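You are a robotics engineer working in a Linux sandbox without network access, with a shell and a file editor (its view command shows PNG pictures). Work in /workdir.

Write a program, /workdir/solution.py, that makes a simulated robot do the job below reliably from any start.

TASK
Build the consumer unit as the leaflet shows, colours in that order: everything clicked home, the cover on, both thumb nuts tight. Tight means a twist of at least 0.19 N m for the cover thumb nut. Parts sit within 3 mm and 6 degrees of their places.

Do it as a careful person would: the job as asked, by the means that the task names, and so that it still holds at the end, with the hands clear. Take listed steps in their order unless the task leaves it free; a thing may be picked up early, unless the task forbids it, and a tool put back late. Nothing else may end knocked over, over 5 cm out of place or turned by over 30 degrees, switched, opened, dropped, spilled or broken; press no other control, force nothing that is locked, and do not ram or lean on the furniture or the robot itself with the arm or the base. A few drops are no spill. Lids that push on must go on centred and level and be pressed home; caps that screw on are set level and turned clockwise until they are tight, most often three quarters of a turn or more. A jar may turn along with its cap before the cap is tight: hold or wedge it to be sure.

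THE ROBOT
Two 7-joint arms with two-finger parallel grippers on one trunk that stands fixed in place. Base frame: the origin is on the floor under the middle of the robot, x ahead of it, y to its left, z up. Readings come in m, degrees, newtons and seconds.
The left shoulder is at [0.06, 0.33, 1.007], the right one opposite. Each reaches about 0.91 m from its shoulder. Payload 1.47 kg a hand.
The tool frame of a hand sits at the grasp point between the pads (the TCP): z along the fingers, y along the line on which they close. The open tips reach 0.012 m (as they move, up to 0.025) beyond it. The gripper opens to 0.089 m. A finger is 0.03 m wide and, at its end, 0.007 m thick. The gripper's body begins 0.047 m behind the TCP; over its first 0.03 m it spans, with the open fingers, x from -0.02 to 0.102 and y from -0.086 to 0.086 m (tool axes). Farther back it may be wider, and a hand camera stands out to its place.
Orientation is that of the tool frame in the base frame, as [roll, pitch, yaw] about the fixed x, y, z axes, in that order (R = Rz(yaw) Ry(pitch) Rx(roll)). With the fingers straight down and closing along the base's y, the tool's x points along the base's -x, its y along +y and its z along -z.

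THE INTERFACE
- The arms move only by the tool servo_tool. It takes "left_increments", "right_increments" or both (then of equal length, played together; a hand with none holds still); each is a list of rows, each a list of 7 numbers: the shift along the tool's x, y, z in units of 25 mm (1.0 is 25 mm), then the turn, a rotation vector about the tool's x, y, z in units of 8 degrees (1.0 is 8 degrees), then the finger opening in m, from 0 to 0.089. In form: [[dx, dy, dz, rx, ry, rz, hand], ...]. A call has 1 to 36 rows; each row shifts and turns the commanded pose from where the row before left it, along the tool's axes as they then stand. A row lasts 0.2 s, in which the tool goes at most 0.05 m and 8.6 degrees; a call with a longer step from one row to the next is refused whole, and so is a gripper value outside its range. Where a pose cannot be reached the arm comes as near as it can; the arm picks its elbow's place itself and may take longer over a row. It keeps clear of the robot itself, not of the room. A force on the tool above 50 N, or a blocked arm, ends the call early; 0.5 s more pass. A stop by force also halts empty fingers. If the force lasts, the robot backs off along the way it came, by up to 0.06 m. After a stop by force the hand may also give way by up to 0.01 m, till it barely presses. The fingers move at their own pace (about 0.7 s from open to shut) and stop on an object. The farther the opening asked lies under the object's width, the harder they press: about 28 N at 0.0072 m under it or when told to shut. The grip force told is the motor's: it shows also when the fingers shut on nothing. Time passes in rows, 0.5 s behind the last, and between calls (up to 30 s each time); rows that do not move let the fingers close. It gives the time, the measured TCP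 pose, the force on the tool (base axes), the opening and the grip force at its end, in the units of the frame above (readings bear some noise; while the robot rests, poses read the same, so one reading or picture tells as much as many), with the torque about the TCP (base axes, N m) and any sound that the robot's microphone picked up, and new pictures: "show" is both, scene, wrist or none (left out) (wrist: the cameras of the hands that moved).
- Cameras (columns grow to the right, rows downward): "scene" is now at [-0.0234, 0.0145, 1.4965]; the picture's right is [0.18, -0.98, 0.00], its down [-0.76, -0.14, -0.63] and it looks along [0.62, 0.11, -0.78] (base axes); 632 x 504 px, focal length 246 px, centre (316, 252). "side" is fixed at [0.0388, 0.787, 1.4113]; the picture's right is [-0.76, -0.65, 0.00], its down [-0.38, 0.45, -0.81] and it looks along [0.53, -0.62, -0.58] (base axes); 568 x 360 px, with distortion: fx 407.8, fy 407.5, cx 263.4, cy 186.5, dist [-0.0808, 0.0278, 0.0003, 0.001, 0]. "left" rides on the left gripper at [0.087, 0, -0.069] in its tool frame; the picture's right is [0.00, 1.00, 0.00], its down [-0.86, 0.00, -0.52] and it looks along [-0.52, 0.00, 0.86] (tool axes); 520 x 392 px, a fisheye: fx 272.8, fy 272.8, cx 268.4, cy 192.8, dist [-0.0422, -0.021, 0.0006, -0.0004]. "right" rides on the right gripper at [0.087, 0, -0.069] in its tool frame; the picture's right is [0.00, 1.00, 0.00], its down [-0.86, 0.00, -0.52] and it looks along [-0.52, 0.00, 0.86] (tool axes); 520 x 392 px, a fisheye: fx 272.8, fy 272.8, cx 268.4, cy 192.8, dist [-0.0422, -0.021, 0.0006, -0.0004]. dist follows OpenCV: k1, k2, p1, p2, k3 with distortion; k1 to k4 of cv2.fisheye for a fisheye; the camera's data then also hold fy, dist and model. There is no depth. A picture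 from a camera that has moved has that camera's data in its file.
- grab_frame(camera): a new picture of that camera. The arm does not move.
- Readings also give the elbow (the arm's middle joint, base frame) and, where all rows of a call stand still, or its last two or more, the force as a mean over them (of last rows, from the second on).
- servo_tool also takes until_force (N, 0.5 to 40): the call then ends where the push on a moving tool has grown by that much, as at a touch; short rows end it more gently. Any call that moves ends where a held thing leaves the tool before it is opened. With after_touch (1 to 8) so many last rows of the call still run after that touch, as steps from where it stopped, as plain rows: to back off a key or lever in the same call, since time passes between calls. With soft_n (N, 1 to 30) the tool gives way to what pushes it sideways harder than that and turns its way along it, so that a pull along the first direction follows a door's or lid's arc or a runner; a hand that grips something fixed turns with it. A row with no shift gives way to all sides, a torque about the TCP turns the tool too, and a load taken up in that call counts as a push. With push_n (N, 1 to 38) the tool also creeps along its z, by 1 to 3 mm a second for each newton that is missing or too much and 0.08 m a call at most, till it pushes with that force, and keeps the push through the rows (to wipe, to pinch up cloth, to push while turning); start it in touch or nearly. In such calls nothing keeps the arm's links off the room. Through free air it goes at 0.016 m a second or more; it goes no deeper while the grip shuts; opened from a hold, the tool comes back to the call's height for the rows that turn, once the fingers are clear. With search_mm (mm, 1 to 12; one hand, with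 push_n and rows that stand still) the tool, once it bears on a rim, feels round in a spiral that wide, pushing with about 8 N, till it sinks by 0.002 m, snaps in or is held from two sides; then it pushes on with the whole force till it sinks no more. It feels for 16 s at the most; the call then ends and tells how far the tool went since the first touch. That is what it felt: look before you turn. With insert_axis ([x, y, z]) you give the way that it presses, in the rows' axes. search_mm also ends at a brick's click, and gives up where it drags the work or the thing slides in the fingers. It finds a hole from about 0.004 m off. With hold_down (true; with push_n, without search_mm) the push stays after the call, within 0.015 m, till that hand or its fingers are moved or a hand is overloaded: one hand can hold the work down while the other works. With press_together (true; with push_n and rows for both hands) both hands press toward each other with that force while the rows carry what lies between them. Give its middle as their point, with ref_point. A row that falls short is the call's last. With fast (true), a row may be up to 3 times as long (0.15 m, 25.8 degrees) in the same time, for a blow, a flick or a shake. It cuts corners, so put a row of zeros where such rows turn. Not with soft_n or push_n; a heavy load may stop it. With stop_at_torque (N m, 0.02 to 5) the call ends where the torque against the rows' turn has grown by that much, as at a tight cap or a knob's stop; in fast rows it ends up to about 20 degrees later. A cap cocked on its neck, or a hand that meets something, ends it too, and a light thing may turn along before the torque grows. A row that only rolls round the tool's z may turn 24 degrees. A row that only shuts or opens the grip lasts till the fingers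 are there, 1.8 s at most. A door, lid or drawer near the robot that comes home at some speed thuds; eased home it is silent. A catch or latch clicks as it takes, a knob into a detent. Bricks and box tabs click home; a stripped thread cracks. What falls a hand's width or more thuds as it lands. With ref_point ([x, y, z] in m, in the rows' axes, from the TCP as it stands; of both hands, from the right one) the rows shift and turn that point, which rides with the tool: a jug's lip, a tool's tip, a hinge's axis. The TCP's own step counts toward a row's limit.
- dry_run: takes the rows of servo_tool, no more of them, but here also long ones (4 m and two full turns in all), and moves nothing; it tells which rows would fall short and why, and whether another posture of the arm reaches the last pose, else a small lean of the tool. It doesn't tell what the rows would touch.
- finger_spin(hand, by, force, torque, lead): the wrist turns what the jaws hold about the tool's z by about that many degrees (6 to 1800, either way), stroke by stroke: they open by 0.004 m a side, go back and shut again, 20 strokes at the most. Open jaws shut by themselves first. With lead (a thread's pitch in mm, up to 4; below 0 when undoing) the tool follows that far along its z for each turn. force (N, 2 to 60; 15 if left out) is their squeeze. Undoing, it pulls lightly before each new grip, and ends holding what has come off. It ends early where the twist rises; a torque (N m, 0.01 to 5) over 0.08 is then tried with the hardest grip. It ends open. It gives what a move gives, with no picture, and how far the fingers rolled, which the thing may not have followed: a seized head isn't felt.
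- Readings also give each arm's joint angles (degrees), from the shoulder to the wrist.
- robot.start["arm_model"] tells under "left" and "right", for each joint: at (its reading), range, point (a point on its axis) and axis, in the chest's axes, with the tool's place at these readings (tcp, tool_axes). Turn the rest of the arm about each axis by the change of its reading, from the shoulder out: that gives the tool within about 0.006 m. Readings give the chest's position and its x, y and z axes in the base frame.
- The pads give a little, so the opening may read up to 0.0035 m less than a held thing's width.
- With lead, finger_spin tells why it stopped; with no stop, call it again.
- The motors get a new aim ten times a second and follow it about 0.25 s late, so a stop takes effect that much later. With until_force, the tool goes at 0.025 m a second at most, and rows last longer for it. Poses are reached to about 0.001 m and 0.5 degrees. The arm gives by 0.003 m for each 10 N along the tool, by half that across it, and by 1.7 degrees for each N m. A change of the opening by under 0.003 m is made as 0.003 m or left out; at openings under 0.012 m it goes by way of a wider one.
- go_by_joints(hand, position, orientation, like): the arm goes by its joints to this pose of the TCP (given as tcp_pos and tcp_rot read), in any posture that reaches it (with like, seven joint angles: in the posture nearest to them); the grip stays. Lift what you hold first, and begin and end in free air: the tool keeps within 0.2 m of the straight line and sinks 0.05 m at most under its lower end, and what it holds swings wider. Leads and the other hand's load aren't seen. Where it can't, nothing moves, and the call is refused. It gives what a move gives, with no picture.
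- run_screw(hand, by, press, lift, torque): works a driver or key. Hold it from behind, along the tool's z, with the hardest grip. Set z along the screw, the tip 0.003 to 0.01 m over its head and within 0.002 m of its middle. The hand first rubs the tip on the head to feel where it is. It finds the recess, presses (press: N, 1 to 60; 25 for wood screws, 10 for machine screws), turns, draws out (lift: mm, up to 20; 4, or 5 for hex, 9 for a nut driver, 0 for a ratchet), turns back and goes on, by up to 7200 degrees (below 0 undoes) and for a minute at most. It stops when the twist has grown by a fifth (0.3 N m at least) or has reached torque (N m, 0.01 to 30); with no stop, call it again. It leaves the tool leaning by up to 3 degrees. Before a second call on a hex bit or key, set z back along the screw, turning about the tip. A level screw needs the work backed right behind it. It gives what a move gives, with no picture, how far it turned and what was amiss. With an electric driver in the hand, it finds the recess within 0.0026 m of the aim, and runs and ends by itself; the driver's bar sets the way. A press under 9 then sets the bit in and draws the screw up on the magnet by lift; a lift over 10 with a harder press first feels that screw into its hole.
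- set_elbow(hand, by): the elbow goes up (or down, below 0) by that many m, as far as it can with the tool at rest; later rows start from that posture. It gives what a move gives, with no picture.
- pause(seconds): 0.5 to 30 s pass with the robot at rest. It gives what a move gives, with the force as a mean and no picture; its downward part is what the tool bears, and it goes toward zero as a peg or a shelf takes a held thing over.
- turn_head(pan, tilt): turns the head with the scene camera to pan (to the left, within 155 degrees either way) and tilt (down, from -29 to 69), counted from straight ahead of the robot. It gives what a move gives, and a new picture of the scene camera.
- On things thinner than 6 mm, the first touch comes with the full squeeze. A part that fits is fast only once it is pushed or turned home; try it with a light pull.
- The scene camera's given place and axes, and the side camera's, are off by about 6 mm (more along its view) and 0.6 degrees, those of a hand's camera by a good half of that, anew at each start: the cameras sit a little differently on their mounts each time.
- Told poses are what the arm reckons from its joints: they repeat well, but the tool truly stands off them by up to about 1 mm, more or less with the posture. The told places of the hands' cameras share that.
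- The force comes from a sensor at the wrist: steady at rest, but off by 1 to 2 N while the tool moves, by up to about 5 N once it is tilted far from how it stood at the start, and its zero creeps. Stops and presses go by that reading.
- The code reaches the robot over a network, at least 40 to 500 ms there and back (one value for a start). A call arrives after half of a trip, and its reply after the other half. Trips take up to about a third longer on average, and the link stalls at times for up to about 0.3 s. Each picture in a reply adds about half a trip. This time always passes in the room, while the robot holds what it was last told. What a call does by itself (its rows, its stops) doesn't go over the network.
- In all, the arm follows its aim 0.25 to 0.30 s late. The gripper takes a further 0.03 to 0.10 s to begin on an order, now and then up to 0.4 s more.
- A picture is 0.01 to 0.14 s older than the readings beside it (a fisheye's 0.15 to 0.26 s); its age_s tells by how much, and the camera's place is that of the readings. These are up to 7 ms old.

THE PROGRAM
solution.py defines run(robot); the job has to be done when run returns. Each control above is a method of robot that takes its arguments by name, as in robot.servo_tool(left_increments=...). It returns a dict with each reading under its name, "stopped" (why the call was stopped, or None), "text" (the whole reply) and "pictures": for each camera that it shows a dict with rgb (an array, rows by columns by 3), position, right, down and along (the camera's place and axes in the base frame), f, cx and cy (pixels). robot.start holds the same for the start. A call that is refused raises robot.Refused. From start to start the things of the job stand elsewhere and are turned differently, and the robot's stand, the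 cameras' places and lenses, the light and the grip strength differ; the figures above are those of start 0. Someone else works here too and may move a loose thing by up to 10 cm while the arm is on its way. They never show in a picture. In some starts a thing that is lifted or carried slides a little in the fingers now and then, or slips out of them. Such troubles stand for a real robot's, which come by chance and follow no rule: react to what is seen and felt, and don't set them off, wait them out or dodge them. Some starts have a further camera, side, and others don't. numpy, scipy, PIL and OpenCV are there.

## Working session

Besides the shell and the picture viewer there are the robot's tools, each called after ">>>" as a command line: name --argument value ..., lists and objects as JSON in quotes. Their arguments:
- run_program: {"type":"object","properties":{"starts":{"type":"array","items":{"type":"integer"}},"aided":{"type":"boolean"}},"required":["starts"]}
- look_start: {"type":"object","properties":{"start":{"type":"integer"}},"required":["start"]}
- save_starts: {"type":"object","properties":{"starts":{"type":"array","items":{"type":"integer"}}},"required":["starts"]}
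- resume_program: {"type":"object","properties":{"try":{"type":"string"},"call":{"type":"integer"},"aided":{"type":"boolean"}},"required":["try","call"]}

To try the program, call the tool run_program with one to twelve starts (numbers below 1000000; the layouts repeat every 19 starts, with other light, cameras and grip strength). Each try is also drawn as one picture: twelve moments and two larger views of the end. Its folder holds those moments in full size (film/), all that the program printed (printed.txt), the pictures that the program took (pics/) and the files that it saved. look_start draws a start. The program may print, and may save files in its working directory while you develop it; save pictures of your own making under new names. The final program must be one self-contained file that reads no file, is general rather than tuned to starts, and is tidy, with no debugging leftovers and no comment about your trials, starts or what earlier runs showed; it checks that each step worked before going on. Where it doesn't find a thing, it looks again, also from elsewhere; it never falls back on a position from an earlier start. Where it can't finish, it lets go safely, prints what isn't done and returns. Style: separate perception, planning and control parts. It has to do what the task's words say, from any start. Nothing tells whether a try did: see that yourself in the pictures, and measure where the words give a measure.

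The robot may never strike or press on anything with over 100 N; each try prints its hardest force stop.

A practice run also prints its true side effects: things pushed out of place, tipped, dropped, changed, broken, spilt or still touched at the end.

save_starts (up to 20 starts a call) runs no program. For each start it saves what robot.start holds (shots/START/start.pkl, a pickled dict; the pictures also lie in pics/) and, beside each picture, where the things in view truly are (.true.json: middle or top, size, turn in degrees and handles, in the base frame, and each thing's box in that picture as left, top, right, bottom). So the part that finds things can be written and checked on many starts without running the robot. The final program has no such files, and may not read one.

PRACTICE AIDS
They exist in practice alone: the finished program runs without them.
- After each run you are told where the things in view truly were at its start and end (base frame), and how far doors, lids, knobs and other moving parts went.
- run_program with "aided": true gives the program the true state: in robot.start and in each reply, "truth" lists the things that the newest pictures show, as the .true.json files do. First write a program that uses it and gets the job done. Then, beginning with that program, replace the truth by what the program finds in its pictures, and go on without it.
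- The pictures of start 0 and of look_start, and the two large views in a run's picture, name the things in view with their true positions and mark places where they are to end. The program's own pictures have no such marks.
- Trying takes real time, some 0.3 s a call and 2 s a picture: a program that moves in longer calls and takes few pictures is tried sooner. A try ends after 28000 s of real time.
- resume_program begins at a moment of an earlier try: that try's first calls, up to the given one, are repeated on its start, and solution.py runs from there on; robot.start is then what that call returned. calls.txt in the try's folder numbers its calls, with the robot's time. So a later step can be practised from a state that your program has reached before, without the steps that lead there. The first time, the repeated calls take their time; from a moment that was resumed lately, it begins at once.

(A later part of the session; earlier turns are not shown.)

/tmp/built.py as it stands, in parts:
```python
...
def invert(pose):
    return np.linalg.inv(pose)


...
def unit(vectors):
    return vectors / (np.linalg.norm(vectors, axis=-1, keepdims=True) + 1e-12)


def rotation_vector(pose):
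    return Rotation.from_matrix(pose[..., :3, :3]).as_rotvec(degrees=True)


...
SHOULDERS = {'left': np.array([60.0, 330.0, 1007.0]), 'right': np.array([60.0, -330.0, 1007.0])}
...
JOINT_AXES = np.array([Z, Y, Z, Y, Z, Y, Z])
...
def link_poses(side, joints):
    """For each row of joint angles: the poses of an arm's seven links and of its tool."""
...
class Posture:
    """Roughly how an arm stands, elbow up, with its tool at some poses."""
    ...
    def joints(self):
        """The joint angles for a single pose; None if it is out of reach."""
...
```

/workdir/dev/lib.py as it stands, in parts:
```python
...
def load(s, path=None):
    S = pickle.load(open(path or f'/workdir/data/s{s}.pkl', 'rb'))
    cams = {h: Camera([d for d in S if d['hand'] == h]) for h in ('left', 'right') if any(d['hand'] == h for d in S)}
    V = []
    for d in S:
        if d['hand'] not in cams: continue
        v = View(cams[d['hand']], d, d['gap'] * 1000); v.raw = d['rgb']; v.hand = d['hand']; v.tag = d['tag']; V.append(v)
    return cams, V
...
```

```bash
cd /workdir && cat dev/debug.py dev/x_stiff.py dev/mk.py dev/brief.py dev/pushes.py; cat runs/029_start0/log.txt | tail -60
```

```text
# ---- development wrapper
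import pickle, base64, time, traceback
np.set_printoptions(precision=1, suppress=True, linewidth=200)
LOG = open('log.txt', 'w')
def log(*a): print(*a, file=LOG, flush=True)
KINDS = {k.name: k for k in list(globals().values()) if isinstance(k, Kind)}
class Spy:
    def __init__(s, robot, n0): s.r, s.n, s.clock, s.start, s.Refused, s.last = robot, n0, 0, robot.start, robot.Refused, None
    def __getattr__(s, name):
        f = getattr(s.r, name)
        def g(**kw):
            s.n += 1
            try: r = f(**kw)
            except s.Refused as e: log('      #%d %s REFUSED' % (s.n, name), str(e)[:200]); raise
            if 'clock' in r: s.clock = r['clock']; s.last = r
            extra = [l[:150] for l in r['text'].split('\n') if l and not l.startswith(('clock', 'left_', 'right_', 'chest', 'head pan', 'left joints', 'right joints', 'every row', 'truth', 'stops so far')) and 'as much as was asked' not in l]
            if extra: log('      #%d %s' % (s.n, name), extra)
            return r
        return g
def dump_state(A):
    sc = A.scene; things = (sc.base, sc.leaflet, *sc.parts)
    return dict(n=G['spy'].n, level=sc.level, table=sc.table, things=[(t.pose, t.fitted) for t in things], lost={things.index(t): v for t, v in sc.lost.items()},
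                busy=A.hand and A.hand.side, hands={h: (x.aim, x.opening, x.camera.__dict__) for h, x in A.hands.items()})
def load_state(A, S):
    sc = A.scene; things = (sc.base, sc.leaflet, *sc.parts); sc.level, sc.table = S['level'], S['table']
    for t, (p, f) in zip(things, S['things']): t.pose, t.fitted = p, f
    sc.lost = {things[i]: v for i, v in S['lost'].items()}; A.hand = A.hands.get(S['busy'])
    for h, (aim, op, cam) in S['hands'].items():
        x = A.hands[h]; x.aim, x.opening = aim, op; x.camera = Camera.__new__(Camera); x.camera.__dict__.update(cam)
def wrap(cls, name, before=None, after=None):
    f = getattr(cls, name) if not isinstance(cls, dict) else cls[name]
    def g(*a, **k):
        c = before(*a, **k) if before else None
        try: r = f(*a, **k)
        except Trouble as e:
            if not getattr(e, 'told', 0): log('   TROUBLE in', name, e); e.told = 1
            raise
        if after: after(c, r, *a, **k)
        return r
    if isinstance(cls, dict): cls[name] = g
    else: setattr(cls, name, g)
def delta(a, b):
    d = invert(a) @ b; return np.r_[d[:3, 3], rotation_vector(d)]
STATES, SHOTS, G = {}, [], {}
def b_plan(*a):
    G.pop('verbose', 0); STATES[G['spy'].n] = dump_state(G['A']); return time.process_time()
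def a_plan(t, st, sc, kind, *r):
    G.pop('seat', 0); R = G['spy']
    if st is None: return log('#%d NO PLAN' % R.n, kind.name)
    g = st.grasp; a, b = st.source @ g.tool, st.target @ g.tool
    log(f'#{R.n} t{R.clock:.0f} {st.part.kind.name} r{st.part.rest} {st.source[:2, 3].round()} {st.side} w{g.width:.0f} lean {lean_of(a):.0f}/{lean_of(b):.0f} roll {Posture(st.side, a).roll:.0f}/{Posture(st.side, b).roll:.0f}',
        'FINAL' if st.final else f'-> {st.target[:2, 3].round()}', 'tip', (g.tool @ shift(z=finger_reach(g.width)))[:3, 3], f'c{st.cost:.1f} cpu{time.process_time() - t:.1f}')
wrap(globals(), 'choose_step', b_plan, a_plan)
def a_snap(c, r, h):
    d = dict(r[0]); A = G['A']; d.update(hand=h.side, gap=r[1] / 1000, tag=h.robot.n, state=dump_state(A) if all(x.camera for x in A.hands.values()) else None, truth=h.robot.last.get('truth'),
        held=A.held and (A.scene.parts.index(A.held.part), A.held.grasp.tool, A.held.grasp.width))
    d['rgb'] = cv2.imencode('.png', d['rgb'])[1]; SHOTS.append(d)
wrap(Hand, 'snap', None, a_snap)
def a_swing(c, r, h, tool, joints, *a):
    if np.abs(h.joints - joints).max() > 12 or apart(h.pose, tool)[0] > 3: log('      swing #%d off' % h.robot.n, joints.round(), h.joints.round(), np.round(apart(h.pose, tool), 1))
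wrap(Hand, 'swing', None, a_swing)
wrap(Scene, 'check', lambda s, v, t: t.pose, lambda p, r, s, v, t: log('   check #%d' % G['spy'].n, 'lost' if t.pose is None else delta(p, t.pose), [x.kind.name for x in s.lost] or ''))
wrap(Scene, 'track_base', lambda s, v: s.base.pose, lambda p, r, s, v: log('   base #%d' % G['spy'].n, delta(p, s.base.pose)[[0, 1, 5]], s.base.pose[:2, 3]))
def a_feel(c, r, h, poses, force, stride=5):
    if 'seat' in G: log('     feel', force, r, G['A'].scene.base.pose[:3, :3].T @ (h.pose - G['seat'])[:3, 3], 'CLICK' * (h.snaps > c), 'gap %.1f' % h.gap, 'tilt %.1f' % apart(h.pose, poses[-1])[1], 'F', h.force)
    elif r and (force > 3 or abs(h.height_over(poses[-1]) - 10) > 1.5): log('     feel', force, 'stopped %.1f above' % h.height_over(poses[-1]))
wrap(Hand, 'feel', lambda h, *a, **k: h.snaps, a_feel)
wrap(Scene, 'confirm', lambda s, v, p: p.pose, lambda c, r, s, v, p: log('   confirm #%d' % G['spy'].n, r, np.round(G['support'], 2), delta(c, p.pose), *true_of(p)))
def a_tight(c, r, S, idle, readings): log('     tighten', r, 'stroke', G.get('strokes'), 'angle %.0f gap %.1f' % (S.angle, S.hand.gap), ' '.join('%.2f' % x for x in readings[c:]))
wrap(Screwing, 'tighten', lambda S, i, r: len(r), a_tight)
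def a_turn(c, r, S, angle, *a, **k):
    if k: G['strokes'] += 1; G['nutlog'].append('%.0f/%.0f' % (np.linalg.norm(S.hand.force), S.hand.gap * 10 - 230))
wrap(Screwing, 'turn_to', None, a_turn)
wrap(Screwing, 'run', lambda S, t: G.update(strokes=0, nutlog=[], seat=S.seat), lambda c, r, S, t: log('     force/gap', *G['nutlog'], 't%.0f' % G['spy'].clock))
def true_of(thing):
    c = [(np.array(t['centre']) * 1000 - thing.centre, t['tilt']) for t in G['spy'].last.get('truth', []) if thing.kind.name.split()[0] in t['name']]
    return min(c, key=lambda c: np.linalg.norm(c[0]), default='')
_support = support
def support(contours, pose):
    G['support'] = r = _support(contours, pose); return r
wrap(Scene, 'track_in_hand', None, lambda c, r, s, t, v, g: log('   inhand', delta(g.tool, invert(t.pose) @ v.tool), np.round(G['support'], 2), 'NONE' if r is None else 'used' * (r is not g.tool), 'true', *true_of(Thing(t.kind, v.tool @ invert(g.tool)))))
for fn in ('click_home', 'lower_over', 'press_home'):
    if fn in globals(): wrap(globals(), fn, lambda h, seat, *a: G.update(seat=seat), lambda *a: G.pop('seat', 0))
wrap(globals(), 'pick_up', lambda *a: G.pop('seat', 0), lambda c, r, h, tool, w: abs(h.gap - w) > 0.6 and log('   picked gap %.1f' % h.gap))
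wrap(Assembly, 'press_on', lambda A, p: log('   press on', p.kind.name), lambda c, r, A, p: log('   pressed', A.hand.side, 'lean %.0f' % lean_of(A.hand.aim), r))
for fn in ('take', 'install', 'put_down', 'empty_hand', 'park'): wrap(Assembly, fn)
wrap(Assembly, 'find_again', lambda A, t: A.scene.lost.get(t), lambda c, r, A, t: log('   found again #%d' % G['spy'].n, t.kind.name, c is not None and c[:2, 3], '->', *([None] if t.pose is None else (t.centre, t.rest, 'flat' if t.lies_flat(A.scene.level) else t.pose[2, :3].round(2).tolist(), *true_of(t)))))
wrap(FallenSearch, 'find', None, lambda c, r, F, *a: log('     fallen #%d %.2f' % (G['spy'].n, r[0]), Thing(F.kind, r[1]).centre, r[1][2, :3].round(2).tolist()))
def a_survey(c, r, A):
    sc = A.scene; log('survey: level', sc.level, 'base', sc.base.pose[:2, 3], 'missing', [t.kind.name for t in (sc.leaflet, *sc.parts) if t.pose is None], 'cpu %.0f' % time.process_time())
wrap(Assembly, 'survey', None, a_survey)
_init = Assembly.__init__
def init(A, robot):
    _init(A, robot); G['A'] = A
    if STATE: load_state(A, pickle.loads(base64.b64decode(STATE)))
Assembly.__init__ = init
_run = run
def run(robot):
    spy = G['spy'] = Spy(robot, N0)
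    try: _run(spy)
    except Exception: log(traceback.format_exc()[-700:]); print('EXC', traceback.format_exc()[-100:])
    log('end #%d t%.0f cpu %.0f' % (spy.n, spy.clock, time.process_time()), 'loose', [p.kind.name for p in G['A'].scene.loose()], 'unlatched', G['A'].unlatched())
    pickle.dump(STATES, open('states.pkl', 'wb')); pickle.dump(SHOTS, open('shots.pkl', 'wb'))

def run(robot):
    spy = G['spy'] = Spy(robot, 0)
    readings = spy.pause(seconds=0.5); OUT = []
    hands = {s: Hand(spy, s, readings) for s in SHOULDERS}
    for side, hand in hands.items():
        hand.swing(PARKING[side], Posture(side, PARKING[side]).joints())
    for side, x, y, z, yaw, lean in (('left', 683, 215, 759, 90, 0), ('left', 683, 110, 759, 0, 0), ('left', 735, 150, 747.6, 90, 15), ('left', 635, 215, 747.6, 0, 0),
                                     ('right', 683, 60, 759, 90, 15), ('right', 635, 50, 747.6, 90, 0)):
        hand = hands[side]
        other = hands['left' if side == 'right' else 'right']
        if apart(other.pose, PARKING[other.side])[0] > 10: other.swing(PARKING[other.side], Posture(other.side, PARKING[other.side]).joints())
        top = shift(x, y, z) @ turn(Z, -90)
        tools = [top @ turn(Z, yw) @ turn(Y, 180 + l) @ shift(z=-finger_reach(0)) for yw in (yaw, yaw + 180) for l in (lean, -lean)]
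        tool = min(tools, key=lambda t: float(Posture(side, t).cost()))
        up = within_reach(side, raised(tool, 130))
        try:
            hand.swing(up, Posture(side, up).joints()); hand.set_fingers(0)
            hand.move([within_reach(side, raised(tool, h)) for h in (90, 50, 12)])
            hand.follow([hand.aim] * 2); f0, t0 = hand.force, hand.torque
            hand.feel([raised(tool, -6)], 4, stride=1.0)
            p0 = hand.aim; r = unit((SHOULDERS[side] - p0[:3, 3]) * [1, 1, 0]); t = np.cross(Z, r)
            for dz, dr, dt in ((0, 0, 0), (5, 0, 0), (10, 0, 0), (20, 0, 0), (20, 0, 0), (20, 3, 0), (20, 6, 0), (20, 9, 0), (20, 6, 3), (20, 6, -3), (28, 8, 0), (36, 11, 0), (20, 6, 0), (10, 3, 0)):
                hand.follow([shift(*(-dz * Z + dr * r + dt * t)) @ p0], stride=3)
                F = hand.force - f0; d = (hand.pose - p0)[:3, 3]
                log(side, (x, y), (dz, dr, dt), 'F r,t,z', np.array([F @ r, F @ t, F[2]]), 'moved', np.array([d @ r, d @ t, d[2]]), 'rot', rotation_vector(hand.pose @ invert(p0)).round(1), 'T', (hand.torque - t0).round(2).tolist(), hand.stopped or '')
                OUT.append(dict(side=side, spot=(x, y), aim=hand.aim, pose=hand.pose, F=F, T=hand.torque - t0, joints=hand.joints))
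            hand.move([within_reach(side, raised(tool, h)) for h in (12, 50, 90, 130)])
        except Trouble as e: log('trouble', e)
    pickle.dump(OUT, open('stiff.pkl', 'wb'))
"""mk.py [run-folder call] [+extra.py]: builds solution.py with the development wrapper; 'final' builds it bare."""
import sys, glob, pickle, base64
src = ''.join(open(f).read() for f in sorted(glob.glob('/workdir/src/*.py')))
args = [a for a in sys.argv[1:] if not a.startswith('+')]
if args != ['final']:
    state, n0 = None, 0
    if args:
        n0 = int(args[1]); S = pickle.load(open(f'/workdir/{args[0]}/states.pkl', 'rb'))[n0]; state = base64.b64encode(pickle.dumps(S)).decode()
    src += open('/workdir/dev/debug.py').read() + f'STATE, N0 = {state!r}, {n0}\n'
    src += ''.join(open(a[1:]).read() for a in sys.argv[1:] if a.startswith('+'))
compile(src, 'solution.py', 'exec'); open('/workdir/solution.py', 'w').write(src)
"""brief.py run...: the log without the uneventful lines"""
import sys, re, glob
for r in sys.argv[1:]:
  for f in sorted(glob.glob(f'/workdir/runs/{r}*/log.txt')):
    print('==', f.split('/')[-2]); blocks = re.split(r'\n(?=#|end |survey)', open(f).read())
    for b in blocks:
        if re.search('TROUBLE|NO PLAN|press on|lost|found again|stopped in|stopped .[lr]|pop|thud|crack|Trace|^end |used|out of reach|off .', b.replace('the torque grew', 'TG').replace('stopped in row', 'sir') if 'torque grew' in b else b) or b.count('feel') > 2:
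            L = [re.sub(r' +', ' ', l).replace('; the commanded pose is now the measured one', '')[:150] for l in b.split('\n') if not re.match(r'\s+(base|check #\d+ \[.*\] $)|.*REFUSED|.*heard: snap.\]|.*torque grew', l)]
            print(re.sub(r' c\d+.*cpu.*', '', L[0]), *L[1:], sep='\n  ')
"""pushes.py regex runs: every push of each insertion, with the force at its end"""
import sys, re, glob
for r in sys.argv[2:]:
  for f in sorted(glob.glob(f'/workdir/runs/{r}*/log.txt')):
    for b in re.split(r'\n(?=#|end |survey)', open(f).read()):
        h = b.split('\n')[0]
        if 'FINAL' not in h or not re.search(sys.argv[1], h): continue
        F = re.findall(r'feel (\S+) (\w+) \[(.*?)\] (CLICK)?.*tilt (\S+) F \[(.*?)\]', b)
        if not F: continue
        m = re.search(r't\d+ (\w+).*(left|right) w(\d+) lean \d+/(\d+)', h)
        sq = lambda s: ','.join(x.rstrip('.') for x in s.split())
        r0 = lambda s: ','.join('%.0f' % float(x) for x in s.split())
        print(f.split('/')[-2][9:], m[1][:4], m[2][0], 'L' + m[4], '|', ' '.join('%.0f:' % float(x[0]) + sq(x[2]) + ('*' if x[3] else '') + ('' if x[1] == 'True' else '(' + r0(x[5]) + ')') + (' t' + x[4] if float(x[4]) > 0.9 else '') for x in F[:7]), 'POP' * ('pop' in b))
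left (735, 150) (5, 0, 0) F r,t,z [3.5 0.  6.6] moved [-0.5 -0.   0. ] rot [-0.  -0.1  0. ] T [0.05, 0.16, 0.0] 
left (735, 150) (10, 0, 0) F r,t,z [ 6.7 -0.5 13.1] moved [-0.5  0.1  0. ] rot [-0.  -0.2  0. ] T [0.07, 0.29, -0.01] 
left (735, 150) (20, 0, 0) F r,t,z [15.3 -0.8 26.5] moved [-1.1  0.  -0.1] rot [-0.  -0.1  0. ] T [0.14, 0.63, -0.04] 
left (735, 150) (20, 0, 0) F r,t,z [15.3 -0.8 26.7] moved [-1.1  0.  -0.1] rot [-0.  -0.1  0. ] T [0.14, 0.64, -0.03] 
left (735, 150) (20, 3, 0) F r,t,z [ 8.2 -0.4 24.1] moved [-0.8 -0.  -0.1] rot [-0.2 -0.6  0. ] T [0.09, 0.42, -0.01] 
left (735, 150) (20, 6, 0) F r,t,z [ 2.7 -0.4 21.8] moved [-0.6 -0.1  0. ] rot [-0.3 -1.1  0. ] T [0.04, 0.23, -0.03] 
left (735, 150) (20, 9, 0) F r,t,z [-4.5 -0.9 18.8] moved [-0.2  0.1  0.1] rot [-0.5 -1.7 -0. ] T [-0.01, 0.01, -0.03] 
left (735, 150) (20, 6, 3) F r,t,z [ 2.7 -3.  21.7] moved [-0.6  0.2  0. ] rot [-0.1 -1.2  0.1] T [0.11, 0.22, -0.09] 
left (735, 150) (20, 6, -3) F r,t,z [ 2.3  1.5 21.5] moved [-0.5  0.1  0. ] rot [-0.5 -1.1 -0. ] T [-0.02, 0.24, 0.04] 
left (735, 150) (28, 8, 0) F r,t,z [ 4.4 -0.6 30.9] moved [-0.3  0.1  0. ] rot [-0.5 -1.5 -0. ] T [0.05, 0.36, -0.02] 
left (735, 150) (36, 11, 0) F r,t,z [ 7.1 -0.8 39.8] moved [-0.1  0.1  0.1] rot [-0.6 -1.8  0. ] T [0.09, 0.51, -0.04] 
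left (735, 150) (20, 6, 0) F r,t,z [ 2.3 -0.3 21.7] moved [-0.5  0.1  0. ] rot [-0.3 -1.1  0. ] T [0.04, 0.24, -0.03] 
left (735, 150) (10, 3, 0) F r,t,z [ 0.7  0.2 10.7] moved [-0.8  0.1  0. ] rot [-0.2 -0.6  0. ] T [0.0, 0.13, 0.01] 
     feel 4 stopped 6.0 above
left (635, 215) (0, 0, 0) F r,t,z [-0.1 -0.   0.2] moved [-0.1 -0.   0.1] rot [-0.1 -0.1  0. ] T [0.0, 0.03, 0.01] 
left (635, 215) (5, 0, 0) F r,t,z [ 4.7 -0.2  8.8] moved [-0.3  0.   0. ] rot [ 0.  -0.1 -0. ] T [0.04, 0.14, 0.02] 
left (635, 215) (10, 0, 0) F r,t,z [ 8.9  0.7 17.1] moved [-0.3  0.   0. ] rot [ 0.  -0.1 -0. ] T [0.06, 0.27, 0.03] 
left (635, 215) (20, 0, 0) F r,t,z [20.  -0.5 35. ] moved [-0.4  0.   0. ] rot [ 0.  -0.1 -0. ] T [0.09, 0.53, 0.01] 
left (635, 215) (20, 0, 0) F r,t,z [20.1 -0.6 35.2] moved [-0.4  0.   0. ] rot [ 0.  -0.1 -0. ] T [0.09, 0.54, 0.01] 
left (635, 215) (20, 3, 0) F r,t,z [13.2  0.4 32. ] moved [-0.2  0.1  0. ] rot [ 0.  -0.5  0. ] T [0.14, 0.41, 0.04] 
left (635, 215) (20, 6, 0) F r,t,z [ 5.6  0.2 28.8] moved [-0.   0.1  0. ] rot [-0.1 -1.   0. ] T [0.13, 0.27, 0.02] 
left (635, 215) (20, 9, 0) F r,t,z [ 1.3  0.6 26.5] moved [0.2 0.1 0. ] rot [-0.1 -1.4  0. ] T [0.14, 0.13, 0.04] 
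left (635, 215) (20, 6, 3) F r,t,z [ 5.4 -3.  28.7] moved [0.1 0.1 0. ] rot [ 0.  -1.1  0. ] T [0.12, 0.24, -0.07] 
left (635, 215) (20, 6, -3) F r,t,z [ 5.7  2.8 28.8] moved [-0.   0.1  0. ] rot [-0.1 -1.   0. ] T [0.16, 0.26, 0.1] 
left (635, 215) (28, 8, 0) F r,t,z [10.7  0.7 41.5] moved [ 0.1  0.1 -0.1] rot [-0.1 -1.3  0. ] T [0.18, 0.4, 0.03] 
      #80 servo_tool ['stopped in row 3 (left hand): the force on the tool passed its limit at 52 N (the readings are from after the stop); the commanded pose is now the mea']
left (635, 215) (36, 11, 0) F r,t,z [ 0.8 -0.   3. ] moved [-0.2 -0.   0.1] rot [ 0.  -1.4  0.1] T [-0.01, 0.14, 0.02] stopped in row 3 (left hand): the force on the tool passed its limit at 52 N (the readings are from after the stop); the commanded pose is now the measured one
left (635, 215) (20, 6, 0) F r,t,z [ 7.9 -0.9 31.6] moved [-1.1 -0.  -0.2] rot [ 0.  -0.9  0.1] T [0.05, 0.3, -0.04] 
left (635, 215) (10, 3, 0) F r,t,z [ 2.7 -0.8 16.4] moved [-1.1 -0.1 -0.2] rot [-0.1 -0.8  0.1] T [0.05, 0.12, -0.03] 
     feel 4 stopped 16.4 above
right (683, 60) (0, 0, 0) F r,t,z [ 0.  -0.1 -0.1] moved [-0.   0.1  0.1] rot [ 0. -0.  0.] T [-0.01, -0.01, 0.0] 
right (683, 60) (5, 0, 0) F r,t,z [4.6 0.2 6.5] moved [-0.1  0.1  0. ] rot [ 0.1 -0.1 -0.1] T [-0.05, 0.12, 0.02] 
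right (683, 60) (10, 0, 0) F r,t,z [ 9.1  0.2 12.6] moved [-0.1  0.1  0. ] rot [ 0.1 -0.1 -0.1] T [-0.11, 0.19, 0.01] 
right (683, 60) (20, 0, 0) F r,t,z [18.5  0.6 25.5] moved [-0.1  0.1 -0.1] rot [ 0.2 -0.2 -0. ] T [-0.21, 0.44, 0.03] 
right (683, 60) (20, 0, 0) F r,t,z [18.6  0.6 25.7] moved [-0.1  0.1 -0.1] rot [ 0.2 -0.2 -0. ] T [-0.2, 0.45, 0.03] 
right (683, 60) (20, 3, 0) F r,t,z [10.4  1.  22.9] moved [ 0.1  0.  -0.1] rot [ 0.5 -0.6  0. ] T [-0.07, 0.29, 0.07] 
right (683, 60) (20, 6, 0) F r,t,z [ 4.8  0.4 21. ] moved [ 0.3  0.1 -0.1] rot [ 0.8 -1.   0. ] T [-0.03, 0.12, 0.04] 
right (683, 60) (20, 9, 0) F r,t,z [-3.5  0.6 18. ] moved [ 0.7  0.2 -0.1] rot [ 1.1 -1.5 -0.1] T [0.08, -0.07, 0.01] 
right (683, 60) (20, 6, 3) F r,t,z [ 3.5 -2.  20.1] moved [ 0.5  0.2 -0.1] rot [ 1.  -1.1  0.1] T [0.07, 0.1, 0.01] 
right (683, 60) (20, 6, -3) F r,t,z [ 4.3  2.9 20.8] moved [ 0.4  0.  -0.1] rot [ 0.6 -1.1 -0.2] T [-0.07, 0.11, 0.03] 
right (683, 60) (28, 8, 0) F r,t,z [ 6.3  0.5 29.2] moved [ 0.6  0.1 -0.1] rot [ 1.1 -1.5 -0.1] T [-0.03, 0.16, 0.03] 
      #101 servo_tool ['stopped in row 3 (right hand): the arm was blocked (hand on something outside); the commanded pose is now the measured one']
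right (683, 60) (36, 11, 0) F r,t,z [ 3.9 -0.7  3.2] moved [1.2 0.1 0. ] rot [ 1.4 -1.8 -0.1] T [-0.04, 0.09, 0.01] stopped in row 3 (right hand): the arm was blocked (hand on something outside); the commanded pose is now the measured one
right (683, 60) (20, 6, 0) F r,t,z [ 7.7  0.1 23.3] moved [0.7 0.  0. ] rot [ 0.9 -1.3 -0.2] T [-0.04, 0.2, 0.03] 
right (683, 60) (10, 3, 0) F r,t,z [ 4.2 -0.2 12.4] moved [ 0.4 -0.   0. ] rot [ 0.5 -0.8 -0.2] T [-0.03, 0.11, 0.01] 
     feel 4 stopped 5.4 above
right (635, 50) (0, 0, 0) F r,t,z [ 0.5 -0.1  0.2] moved [-0.1  0.1  0.1] rot [ 0.  -0.1  0. ] T [0.0, -0.05, -0.01] 
right (635, 50) (5, 0, 0) F r,t,z [ 4.4 -0.   7.4] moved [-0.6  0.   0. ] rot [-0.  0.  0.] T [-0.04, 0.08, 0.02] 
right (635, 50) (10, 0, 0) F r,t,z [ 7.   0.1 13.7] moved [-0.6  0.   0. ] rot [ 0.1 -0.1  0. ] T [-0.14, 0.2, 0.05] 
right (635, 50) (20, 0, 0) F r,t,z [16.6  0.5 27.9] moved [-0.7  0.1 -0.2] rot [ 0.1 -0.1  0.1] T [-0.23, 0.45, 0.07] 
right (635, 50) (20, 0, 0) F r,t,z [16.6  0.4 28. ] moved [-0.7  0.1 -0.2] rot [ 0.1 -0.1  0.1] T [-0.24, 0.44, 0.06] 
right (635, 50) (20, 3, 0) F r,t,z [ 7.2 -0.1 24.9] moved [-0.6  0.3 -0.2] rot [ 0.4 -0.3  0.1] T [-0.14, 0.45, 0.05] 
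right (635, 50) (20, 6, 0) F r,t,z [ 1.5 -0.4 23.1] moved [-0.4  0.3 -0.1] rot [ 0.7 -0.7  0.1] T [-0.09, 0.32, 0.04] 
right (635, 50) (20, 9, 0) F r,t,z [-5.9  0.1 19.3] moved [-0.1  0.3  0. ] rot [ 1.2 -1.2  0. ] T [0.04, 0.09, 0.0] 
right (635, 50) (20, 6, 3) F r,t,z [ 1.4 -2.2 21.9] moved [-0.4  0.4 -0.1] rot [ 1.  -0.6  0.1] T [-0.02, 0.33, -0.05] 
right (635, 50) (20, 6, -3) F r,t,z [ 2.   2.9 22.8] moved [-0.3  0.2 -0.1] rot [ 0.7 -0.8  0. ] T [-0.1, 0.32, 0.06] 
right (635, 50) (28, 8, 0) F r,t,z [ 4.3  0.7 31.6] moved [-0.3  0.3 -0.1] rot [ 1.  -0.8  0. ] T [-0.11, 0.48, 0.01] 
right (635, 50) (36, 11, 0) F r,t,z [ 3.1  0.3 39.7] moved [-0.1  0.3  0.3] rot [ 1.4 -1.2  0.1] T [-0.11, 0.59, 0.0] 
right (635, 50) (20, 6, 0) F r,t,z [ 2.  -0.1 22.6] moved [-0.3  0.2  0.2] rot [ 0.9 -0.6  0.1] T [-0.03, 0.3, 0.01] 
right (635, 50) (10, 3, 0) F r,t,z [-0.1 -0.4 11.3] moved [-0.5  0.1  0.2] rot [ 0.6 -0.4  0.1] T [0.02, 0.14, -0.02] 
```

```bash
cd /workdir && export OMP_NUM_THREADS=1 OPENBLAS_NUM_THREADS=1 && cat dev/lib.py | head -30; cat > dev/fitk.py <<'EOF'
import sys, pickle, glob
exec(''.join(open(f).read() for f in sorted(glob.glob('/workdir/src/*.py'))))
from scipy.optimize import nnls
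np.set_printoptions(precision=2, suppress=True, linewidth=200)
D = pickle.load(open('/workdir/runs/029_start0/stiff.pkl', 'rb'))
def jac(side, joints):
    links = link_poses(side, joints[None])[0]
    axes = (links[:7, :3, :3] @ JOINT_AXES[..., None])[..., 0]
    return np.c_[np.cross(axes, (links[7] - links[:7])[:, :3, 3]) / 1000, axes].T   # m/rad, rad/rad
A, b, rows = [], [], []
for d in D:
    if np.linalg.norm(d['F']) < 5: continue
    J = jac(d['side'], d['joints']); W = np.r_[d['F'], d['T']]
    tau = J.T @ W
    dev = np.r_[(d['pose'] - d['aim'])[:3, 3] / 1000, np.radians(rotation_vector(d['pose'] @ invert(d['aim'])))]
    w = np.r_[1000, 1000, 1000, 150, 150, 150]
    A.append(J * tau * w[:, None]); b.append(dev * w); rows.append((d, tau))
c, res = nnls(np.vstack(A), np.concatenate(b))
print('compliance rad/Nm', c * 1000, 'stiffness', 1 / np.maximum(c, 1e-9), 'rms', res / np.sqrt(len(b) * 6))
for (d, tau), a, y in list(zip(rows, A, b))[::4]:
    print(d['side'][0], d['spot'], 'dev', y, 'res', y - a @ c, 'tau', tau.round(1))
EOF
python dev/fitk.py
```

```text
import sys, glob, pickle, time, re, os
_src = ''.join(open(f).read() for f in sorted(glob.glob('/workdir/src/*.py')))
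open('/tmp/built.py', 'w').write(_src)
exec(compile(_src, '/tmp/built.py', 'exec'))
np.set_printoptions(precision=2, suppress=True, linewidth=200)
def load(s, path=None):
    S = pickle.load(open(path or f'/workdir/data/s{s}.pkl', 'rb'))
    cams = {h: Camera([d for d in S if d['hand'] == h]) for h in ('left', 'right') if any(d['hand'] == h for d in S)}
    V = []
    for d in S:
        if d['hand'] not in cams: continue
        v = View(cams[d['hand']], d, d['gap'] * 1000); v.raw = d['rgb']; v.hand = d['hand']; v.tag = d['tag']; V.append(v)
    return cams, V
def truth(s):
    out = []; cur = None
    for l in open('/workdir/data/all.txt'):
        if l.startswith('=='): cur = int(l.split()[-1]); continue
        if cur == s % 19:
            m = re.match(r'\s*(.*?) (\[.*?\]) (\[.*?\]) (\S+) (\S+)', l)
            out.append((m[1], np.array(eval(m[2])) * 1000, float(m[4]), float(m[5])))
    return out
def overlay(v, things, sc=2, fingers=True):
    raw = v.raw if hasattr(v, 'raw') else np.clip(v.rgb * 220, 0, 255).astype(np.uint8)
    im = cv2.resize(raw[:, :, ::-1], None, fx=sc, fy=sc, interpolation=cv2.INTER_CUBIC).copy()
    if fingers:
        cs, _ = cv2.findContours(cv2.resize(v.clear, None, fx=sc, fy=sc).astype(np.uint8), cv2.RETR_LIST, cv2.CHAIN_APPROX_NONE); cv2.drawContours(im, cs, -1, (0, 255, 255), 1)
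    for t in things:
        c = Contour(v, t, [o for o in things if o is not t])
        if not len(c.points): continue
        for u, k in zip((c.project(t.pose)[0] + 0.5) * sc - 0.5, c.contrasting):
compliance rad/Nm [ 1.47  1.91  0.77  0.    0.59  3.72 29.72] stiffness [6.80e+02 5.24e+02 1.31e+03 1.00e+09 1.69e+03 2.69e+02 3.36e+01] rms 1.408155590993482
l (683, 215) dev [ 0.3   0.    5.    0.   -0.79 -0.  ] res [-1.17 -0.07  0.51  0.15  0.19 -0.11] tau [ 0.2 -3.8  0.2 -1.6  0.1  0.2 -0. ]
l (683, 215) dev [ 3.15 -0.64 20.    0.53 -1.83  0.53] res [-2.04 -0.03  2.17  1.14  1.73  0.12] tau [  0.2 -15.    0.3  -5.9   0.1   1.2  -0.1]
l (683, 215) dev [ 5.46 -4.04 20.    0.28 -3.14  0.26] res [-0.86 -0.41  1.95  1.25  1.37  0.08] tau [ -1.8 -14.8  -1.6  -7.9  -0.3  -0.7  -0.2]
l (683, 215) dev [ 3.15 -0.64 10.    0.27 -1.57  0.26] res [-0.16 -0.32  1.16  0.64  0.63 -0.09] tau [ 0.2 -7.2  0.2 -3.8  0.1 -0.3 -0.1]
l (683, 110) dev [ 0.5  -0.2  19.9   0.   -0.26 -0.  ] res [-3.44  0.3   1.51  0.85  2.57 -0.05] tau [  0.6 -15.1   0.3  -5.1   0.1   2.5   0. ]
l (683, 110) dev [ 6.56  0.63 20.   -0.26 -3.4   0.  ] res [-0.74  0.52  1.5   1.09  1.13 -0.1 ] tau [  1.8 -14.4   1.5  -8.3   0.6  -1.1   0.1]
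l (683, 110) dev [ 5.66 -2.1  20.   -0.52 -3.14  0.01] res [-1.   -0.17  1.45  0.97  1.38  0.14] tau [  0.2 -14.4   0.   -8.4   0.2  -1.1   0. ]
l (735, 150) dev [ 1.1  -0.3  19.9  -0.   -0.26  0.  ] res [-4.78  0.43  1.41  0.91  3.38  0.12] tau [  0.5 -14.2   0.8  -5.    0.1   0.5   0.1]
l (735, 150) dev [ 8.89 -2.54 20.1  -1.26 -4.45 -0.09] res [ 0.06 -0.61 -0.33  0.47  1.28  0.01] tau [  0.6 -14.1   0.9 -10.1   0.2  -3.6   0. ]
l (735, 150) dev [10.72 -2.96 36.1  -1.51 -4.71  0.1 ] res [-2.9   0.42  0.75  1.08  4.1   0.35] tau [  0.5 -25.4   1.  -14.3   0.2  -3.5   0.1]
l (635, 215) dev [ 0.3  -0.1  10.    0.   -0.26 -0.  ] res [-1.91  0.8   1.77  0.27  1.25 -0.01] tau [-0.4 -7.7 -0.5 -2.1 -0.1  1.2 -0. ]
l (635, 215) dev [ 5.88 -1.28 20.   -0.26 -2.62  0.  ] res [-1.41  0.23  2.65  0.57  2.06 -0.03] tau [ -0.1 -15.3  -0.3  -8.    0.   -0.7  -0. ]
l (635, 215) dev [ 7.74 -1.67 27.9  -0.26 -3.4   0.  ] res [-1.89  0.66  3.8   0.86  2.81  0.03] tau [ -0.4 -21.4  -0.7 -10.3  -0.   -0.3  -0. ]
r (683, 60) dev [ 0.1   0.   10.    0.25 -0.26 -0.19] res [-1.98 -0.98  0.55 -0.56  1.12 -0.25] tau [-0.1 -7.  -0.3 -2.5 -0.1  0.7 -0. ]
r (683, 60) dev [ 4.87  2.91 19.9   2.02 -2.62  0.03] res [-1.08 -0.73 -0.47 -0.67  1.38 -0.22] tau [ -0.3 -14.2  -0.7  -7.9  -0.4  -1.5  -0. ]
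r (683, 60) dev [ 6.26  3.88 27.9   2.77 -3.93 -0.27] res [-2.1  -1.33 -0.67 -1.1   1.71 -0.51] tau [ -0.4 -19.8  -0.9 -11.2  -0.5  -2.2  -0. ]
r (635, 50) dev [ 0.5  0.3  5.  -0.   0.   0. ] res [-0.48 -0.43 -0.08 -0.44  0.66 -0.1 ] tau [ 0.  -4.   0.  -1.5  0.   0.6 -0. ]
r (635, 50) dev [ 3.2   1.75 19.8   1.05 -0.78  0.26] res [-2.07 -1.99  0.06 -1.25  2.66  0.01] tau [  0.1 -15.    0.2  -7.4   0.1   0.3  -0. ]
r (635, 50) dev [ 7.06  0.81 19.9   1.83 -2.09  0.01] res [-0.75 -1.16 -0.07 -0.67  2.05  0.25] tau [ -1.9 -14.9  -1.5  -8.5  -0.4  -1.   -0.1]
r (635, 50) dev [ 3.    1.85 10.2   1.57 -1.05  0.27] res [-0.29 -0.79 -0.2   0.08  1.16  0.3 ] tau [ 0.2 -7.7  0.3 -4.6  0.2 -0.8  0. ]
```

```bash
cd /workdir && export OMP_NUM_THREADS=1 OPENBLAS_NUM_THREADS=1 && cat >> dev/fitk.py <<'EOF'
print('--- with task-space terms')
A2 = []
for (d, tau), a in zip(rows, A):
    z = d['pose'][:3, 2]; F, T = d['F'], d['T']; w = np.r_[1000, 1000, 1000, 150, 150, 150]
    extra = np.array([np.r_[z * (z @ F), 0, 0, 0], np.r_[F - z * (z @ F), 0, 0, 0], np.r_[0, 0, 0, T]]).T
    A2.append(np.c_[a, extra * w[:, None]])
c, res = nnls(np.vstack(A2), np.concatenate(b))
print('compliance', c * 1000, 'rms', res / np.sqrt(len(b) * 6))
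for (d, tau), a, y in list(zip(rows, A2, b))[::4]:
    print(d['side'][0], d['spot'], 'dev', y, 'res', y - a @ c, 'F', d['F'].round(1))
print('--- empirical: aim offsets for a purely vertical force without torque, per spot')
for key in dict.fromkeys((d['side'], d['spot']) for d in D):
    S = [d for d in D if (d['side'], d['spot']) == key and np.linalg.norm(d['F']) > 5]
    r = unit((SHOULDERS[key[0]] - S[0]['pose'][:3, 3]) * [1, 1, 0]); t = np.cross(Z, r); B = np.array([r, t, Z])
    Fm = np.array([B @ d['F'] for d in S])
    dev = np.array([np.r_[B @ (d['aim'] - d['pose'])[:3, 3], B @ rotation_vector(d['aim'] @ invert(d['pose'])), B @ d['T']] for d in S])
    M, *_ = np.linalg.lstsq(Fm, dev, rcond=None)
    print(key, 'per 10 N up:', 10 * M[2], 'rms', (Fm @ M - dev).std(0), 'span', np.linalg.norm(Posture(key[0], S[0]['pose']).span).round())
EOF
python dev/fitk.py | sed -n '/--- with/,$p'
```

```text
--- with task-space terms
compliance [ 0.85  0.94  1.04  1.1   0.45  1.86  0.    0.29  0.19 25.03] rms 0.3534324032802459
l (683, 215) dev [ 0.3   0.    5.    0.   -0.79 -0.  ] res [-0.67 -0.17  0.06 -0.12 -0.19 -0.09] F [-2.5  0.8  6.9]
l (683, 215) dev [ 3.15 -0.64 20.    0.53 -1.83  0.53] res [ 0.5  -0.48  0.27  0.05 -0.02  0.17] F [-12.8   2.5  28.7]
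l (683, 215) dev [ 5.46 -4.04 20.    0.28 -3.14  0.26] res [ 0.15 -0.44  0.3   0.16  0.01  0.06] F [-5.4 -2.1 25.2]
l (683, 215) dev [ 3.15 -0.64 10.    0.27 -1.57  0.26] res [ 0.31 -0.4   0.35  0.02 -0.04 -0.05] F [-2.4  0.6 12.4]
l (683, 110) dev [ 0.5  -0.2  19.9   0.   -0.26 -0.  ] res [-0.52 -0.67  0.07  0.12  0.02 -0.04] F [-15.5   6.4  29. ]
l (683, 110) dev [ 6.56  0.63 20.   -0.26 -3.4   0.  ] res [-0.22  0.27  0.49  0.27 -0.32 -0.08] F [-1.3  3.4 22.8]
l (683, 110) dev [ 5.66 -2.1  20.   -0.52 -3.14  0.01] res [-0.5  -0.35  0.44  0.18 -0.21  0.09] F [-1.8  1.1 22.8]
l (735, 150) dev [ 1.1  -0.3  19.9  -0.   -0.26  0.  ] res [-0.44 -0.59  0.4   0.14 -0.01  0.  ] F [-14.6   4.8  26.5]
l (735, 150) dev [ 8.89 -2.54 20.1  -1.26 -4.45 -0.09] res [-0.17 -0.66 -0.14  0.04 -0.02 -0.02] F [ 4.6 -0.3 18.8]
l (735, 150) dev [10.72 -2.96 36.1  -1.51 -4.71  0.1 ] res [ 0.35 -0.47  0.19  0.04  0.02  0.21] F [-6.7  2.6 39.8]
l (635, 215) dev [ 0.3  -0.1  10.    0.   -0.26 -0.  ] res [-0.06  0.55  0.08  0.01 -0.19 -0.01] F [-8.9  1.1 17.1]
l (635, 215) dev [ 5.88 -1.28 20.   -0.26 -2.62  0.  ] res [-0.41  0.12 -0.24 -0.06 -0.03 -0.04] F [-5.5  0.9 28.8]
l (635, 215) dev [ 7.74 -1.67 27.9  -0.26 -3.4   0.  ] res [ 0.22  0.42 -0.35 -0.01 -0.17 -0.01] F [-10.6   1.4  41.5]
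r (683, 60) dev [ 0.1   0.   10.    0.25 -0.26 -0.19] res [ 0.06  0.05  0.29  0.03  0.06 -0.16] F [-7.6 -5.  12.6]
r (683, 60) dev [ 4.87  2.91 19.9   2.02 -2.62  0.03] res [ 0.64  0.22 -0.24  0.09  0.02 -0.12] F [-3.8 -2.9 21. ]
r (683, 60) dev [ 6.26  3.88 27.9   2.77 -3.93 -0.27] res [ 0.24 -0.03 -0.32 -0.03 -0.17 -0.4 ] F [-5.  -3.8 29.2]
r (635, 50) dev [ 0.5  0.3  5.  -0.   0.   0. ] res [ 0.27  0.07 -0.33 -0.2   0.22 -0.08] F [-3.7 -2.4  7.4]
r (635, 50) dev [ 3.2   1.75 19.8   1.05 -0.78  0.26] res [-0.52 -0.97 -0.57 -0.25  0.23  0.05] F [-6.1 -3.9 24.9]
r (635, 50) dev [ 7.06  0.81 19.9   1.83 -2.09  0.01] res [ 0.13 -0.64 -0.47  0.31 -0.01  0.15] F [-0.1 -3.5 22.8]
r (635, 50) dev [ 3.    1.85 10.2   1.57 -1.05  0.27] res [-0.   -0.6  -0.34  0.31  0.14  0.29] F [-0.1  0.4 11.3]
--- empirical: aim offsets for a purely vertical force without torque, per spot
('left', (683, 215)) per 10 N up: [ 3.59 -0.06 -8.71  0.17 -0.66 -0.04 -0.09 -0.03  0.02] rms [0.3  0.1  0.14 0.05 0.04 0.05 0.03 0.01 0.02] span 558.0
('left', (683, 110)) per 10 N up: [ 3.25 -0.02 -9.06  0.1  -0.61 -0.   -0.04 -0.06 -0.01] rms [0.28 0.26 0.19 0.02 0.05 0.   0.01 0.01 0.01] span 586.0
('left', (735, 150)) per 10 N up: [ 3.65 -0.32 -9.69 -0.04 -0.66  0.    0.02 -0.08 -0.  ] rms [0.29 0.33 0.16 0.03 0.03 0.03 0.01 0.01 0.01] span 558.0
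('left', (635, 215)) per 10 N up: [ 3.39  0.04 -7.44  0.07 -0.54 -0.01 -0.04 -0.06  0.  ] rms [0.45 0.45 0.61 0.02 0.07 0.04 0.02 0.01 0.01] span 511.0
('right', (683, 60)) per 10 N up: [  3.68   0.2  -10.25   0.05  -0.88   0.03  -0.03   0.01   0.01] rms [0.31 0.34 0.71 0.04 0.13 0.07 0.02 0.01 0.01] span 603.0
('right', (635, 50)) per 10 N up: [ 3.18 -0.07 -9.24  0.15 -0.52 -0.03 -0.06 -0.12  0.  ] rms [0.27 0.31 0.39 0.07 0.09 0.03 0.03 0.04 0.02] span 615.0
```

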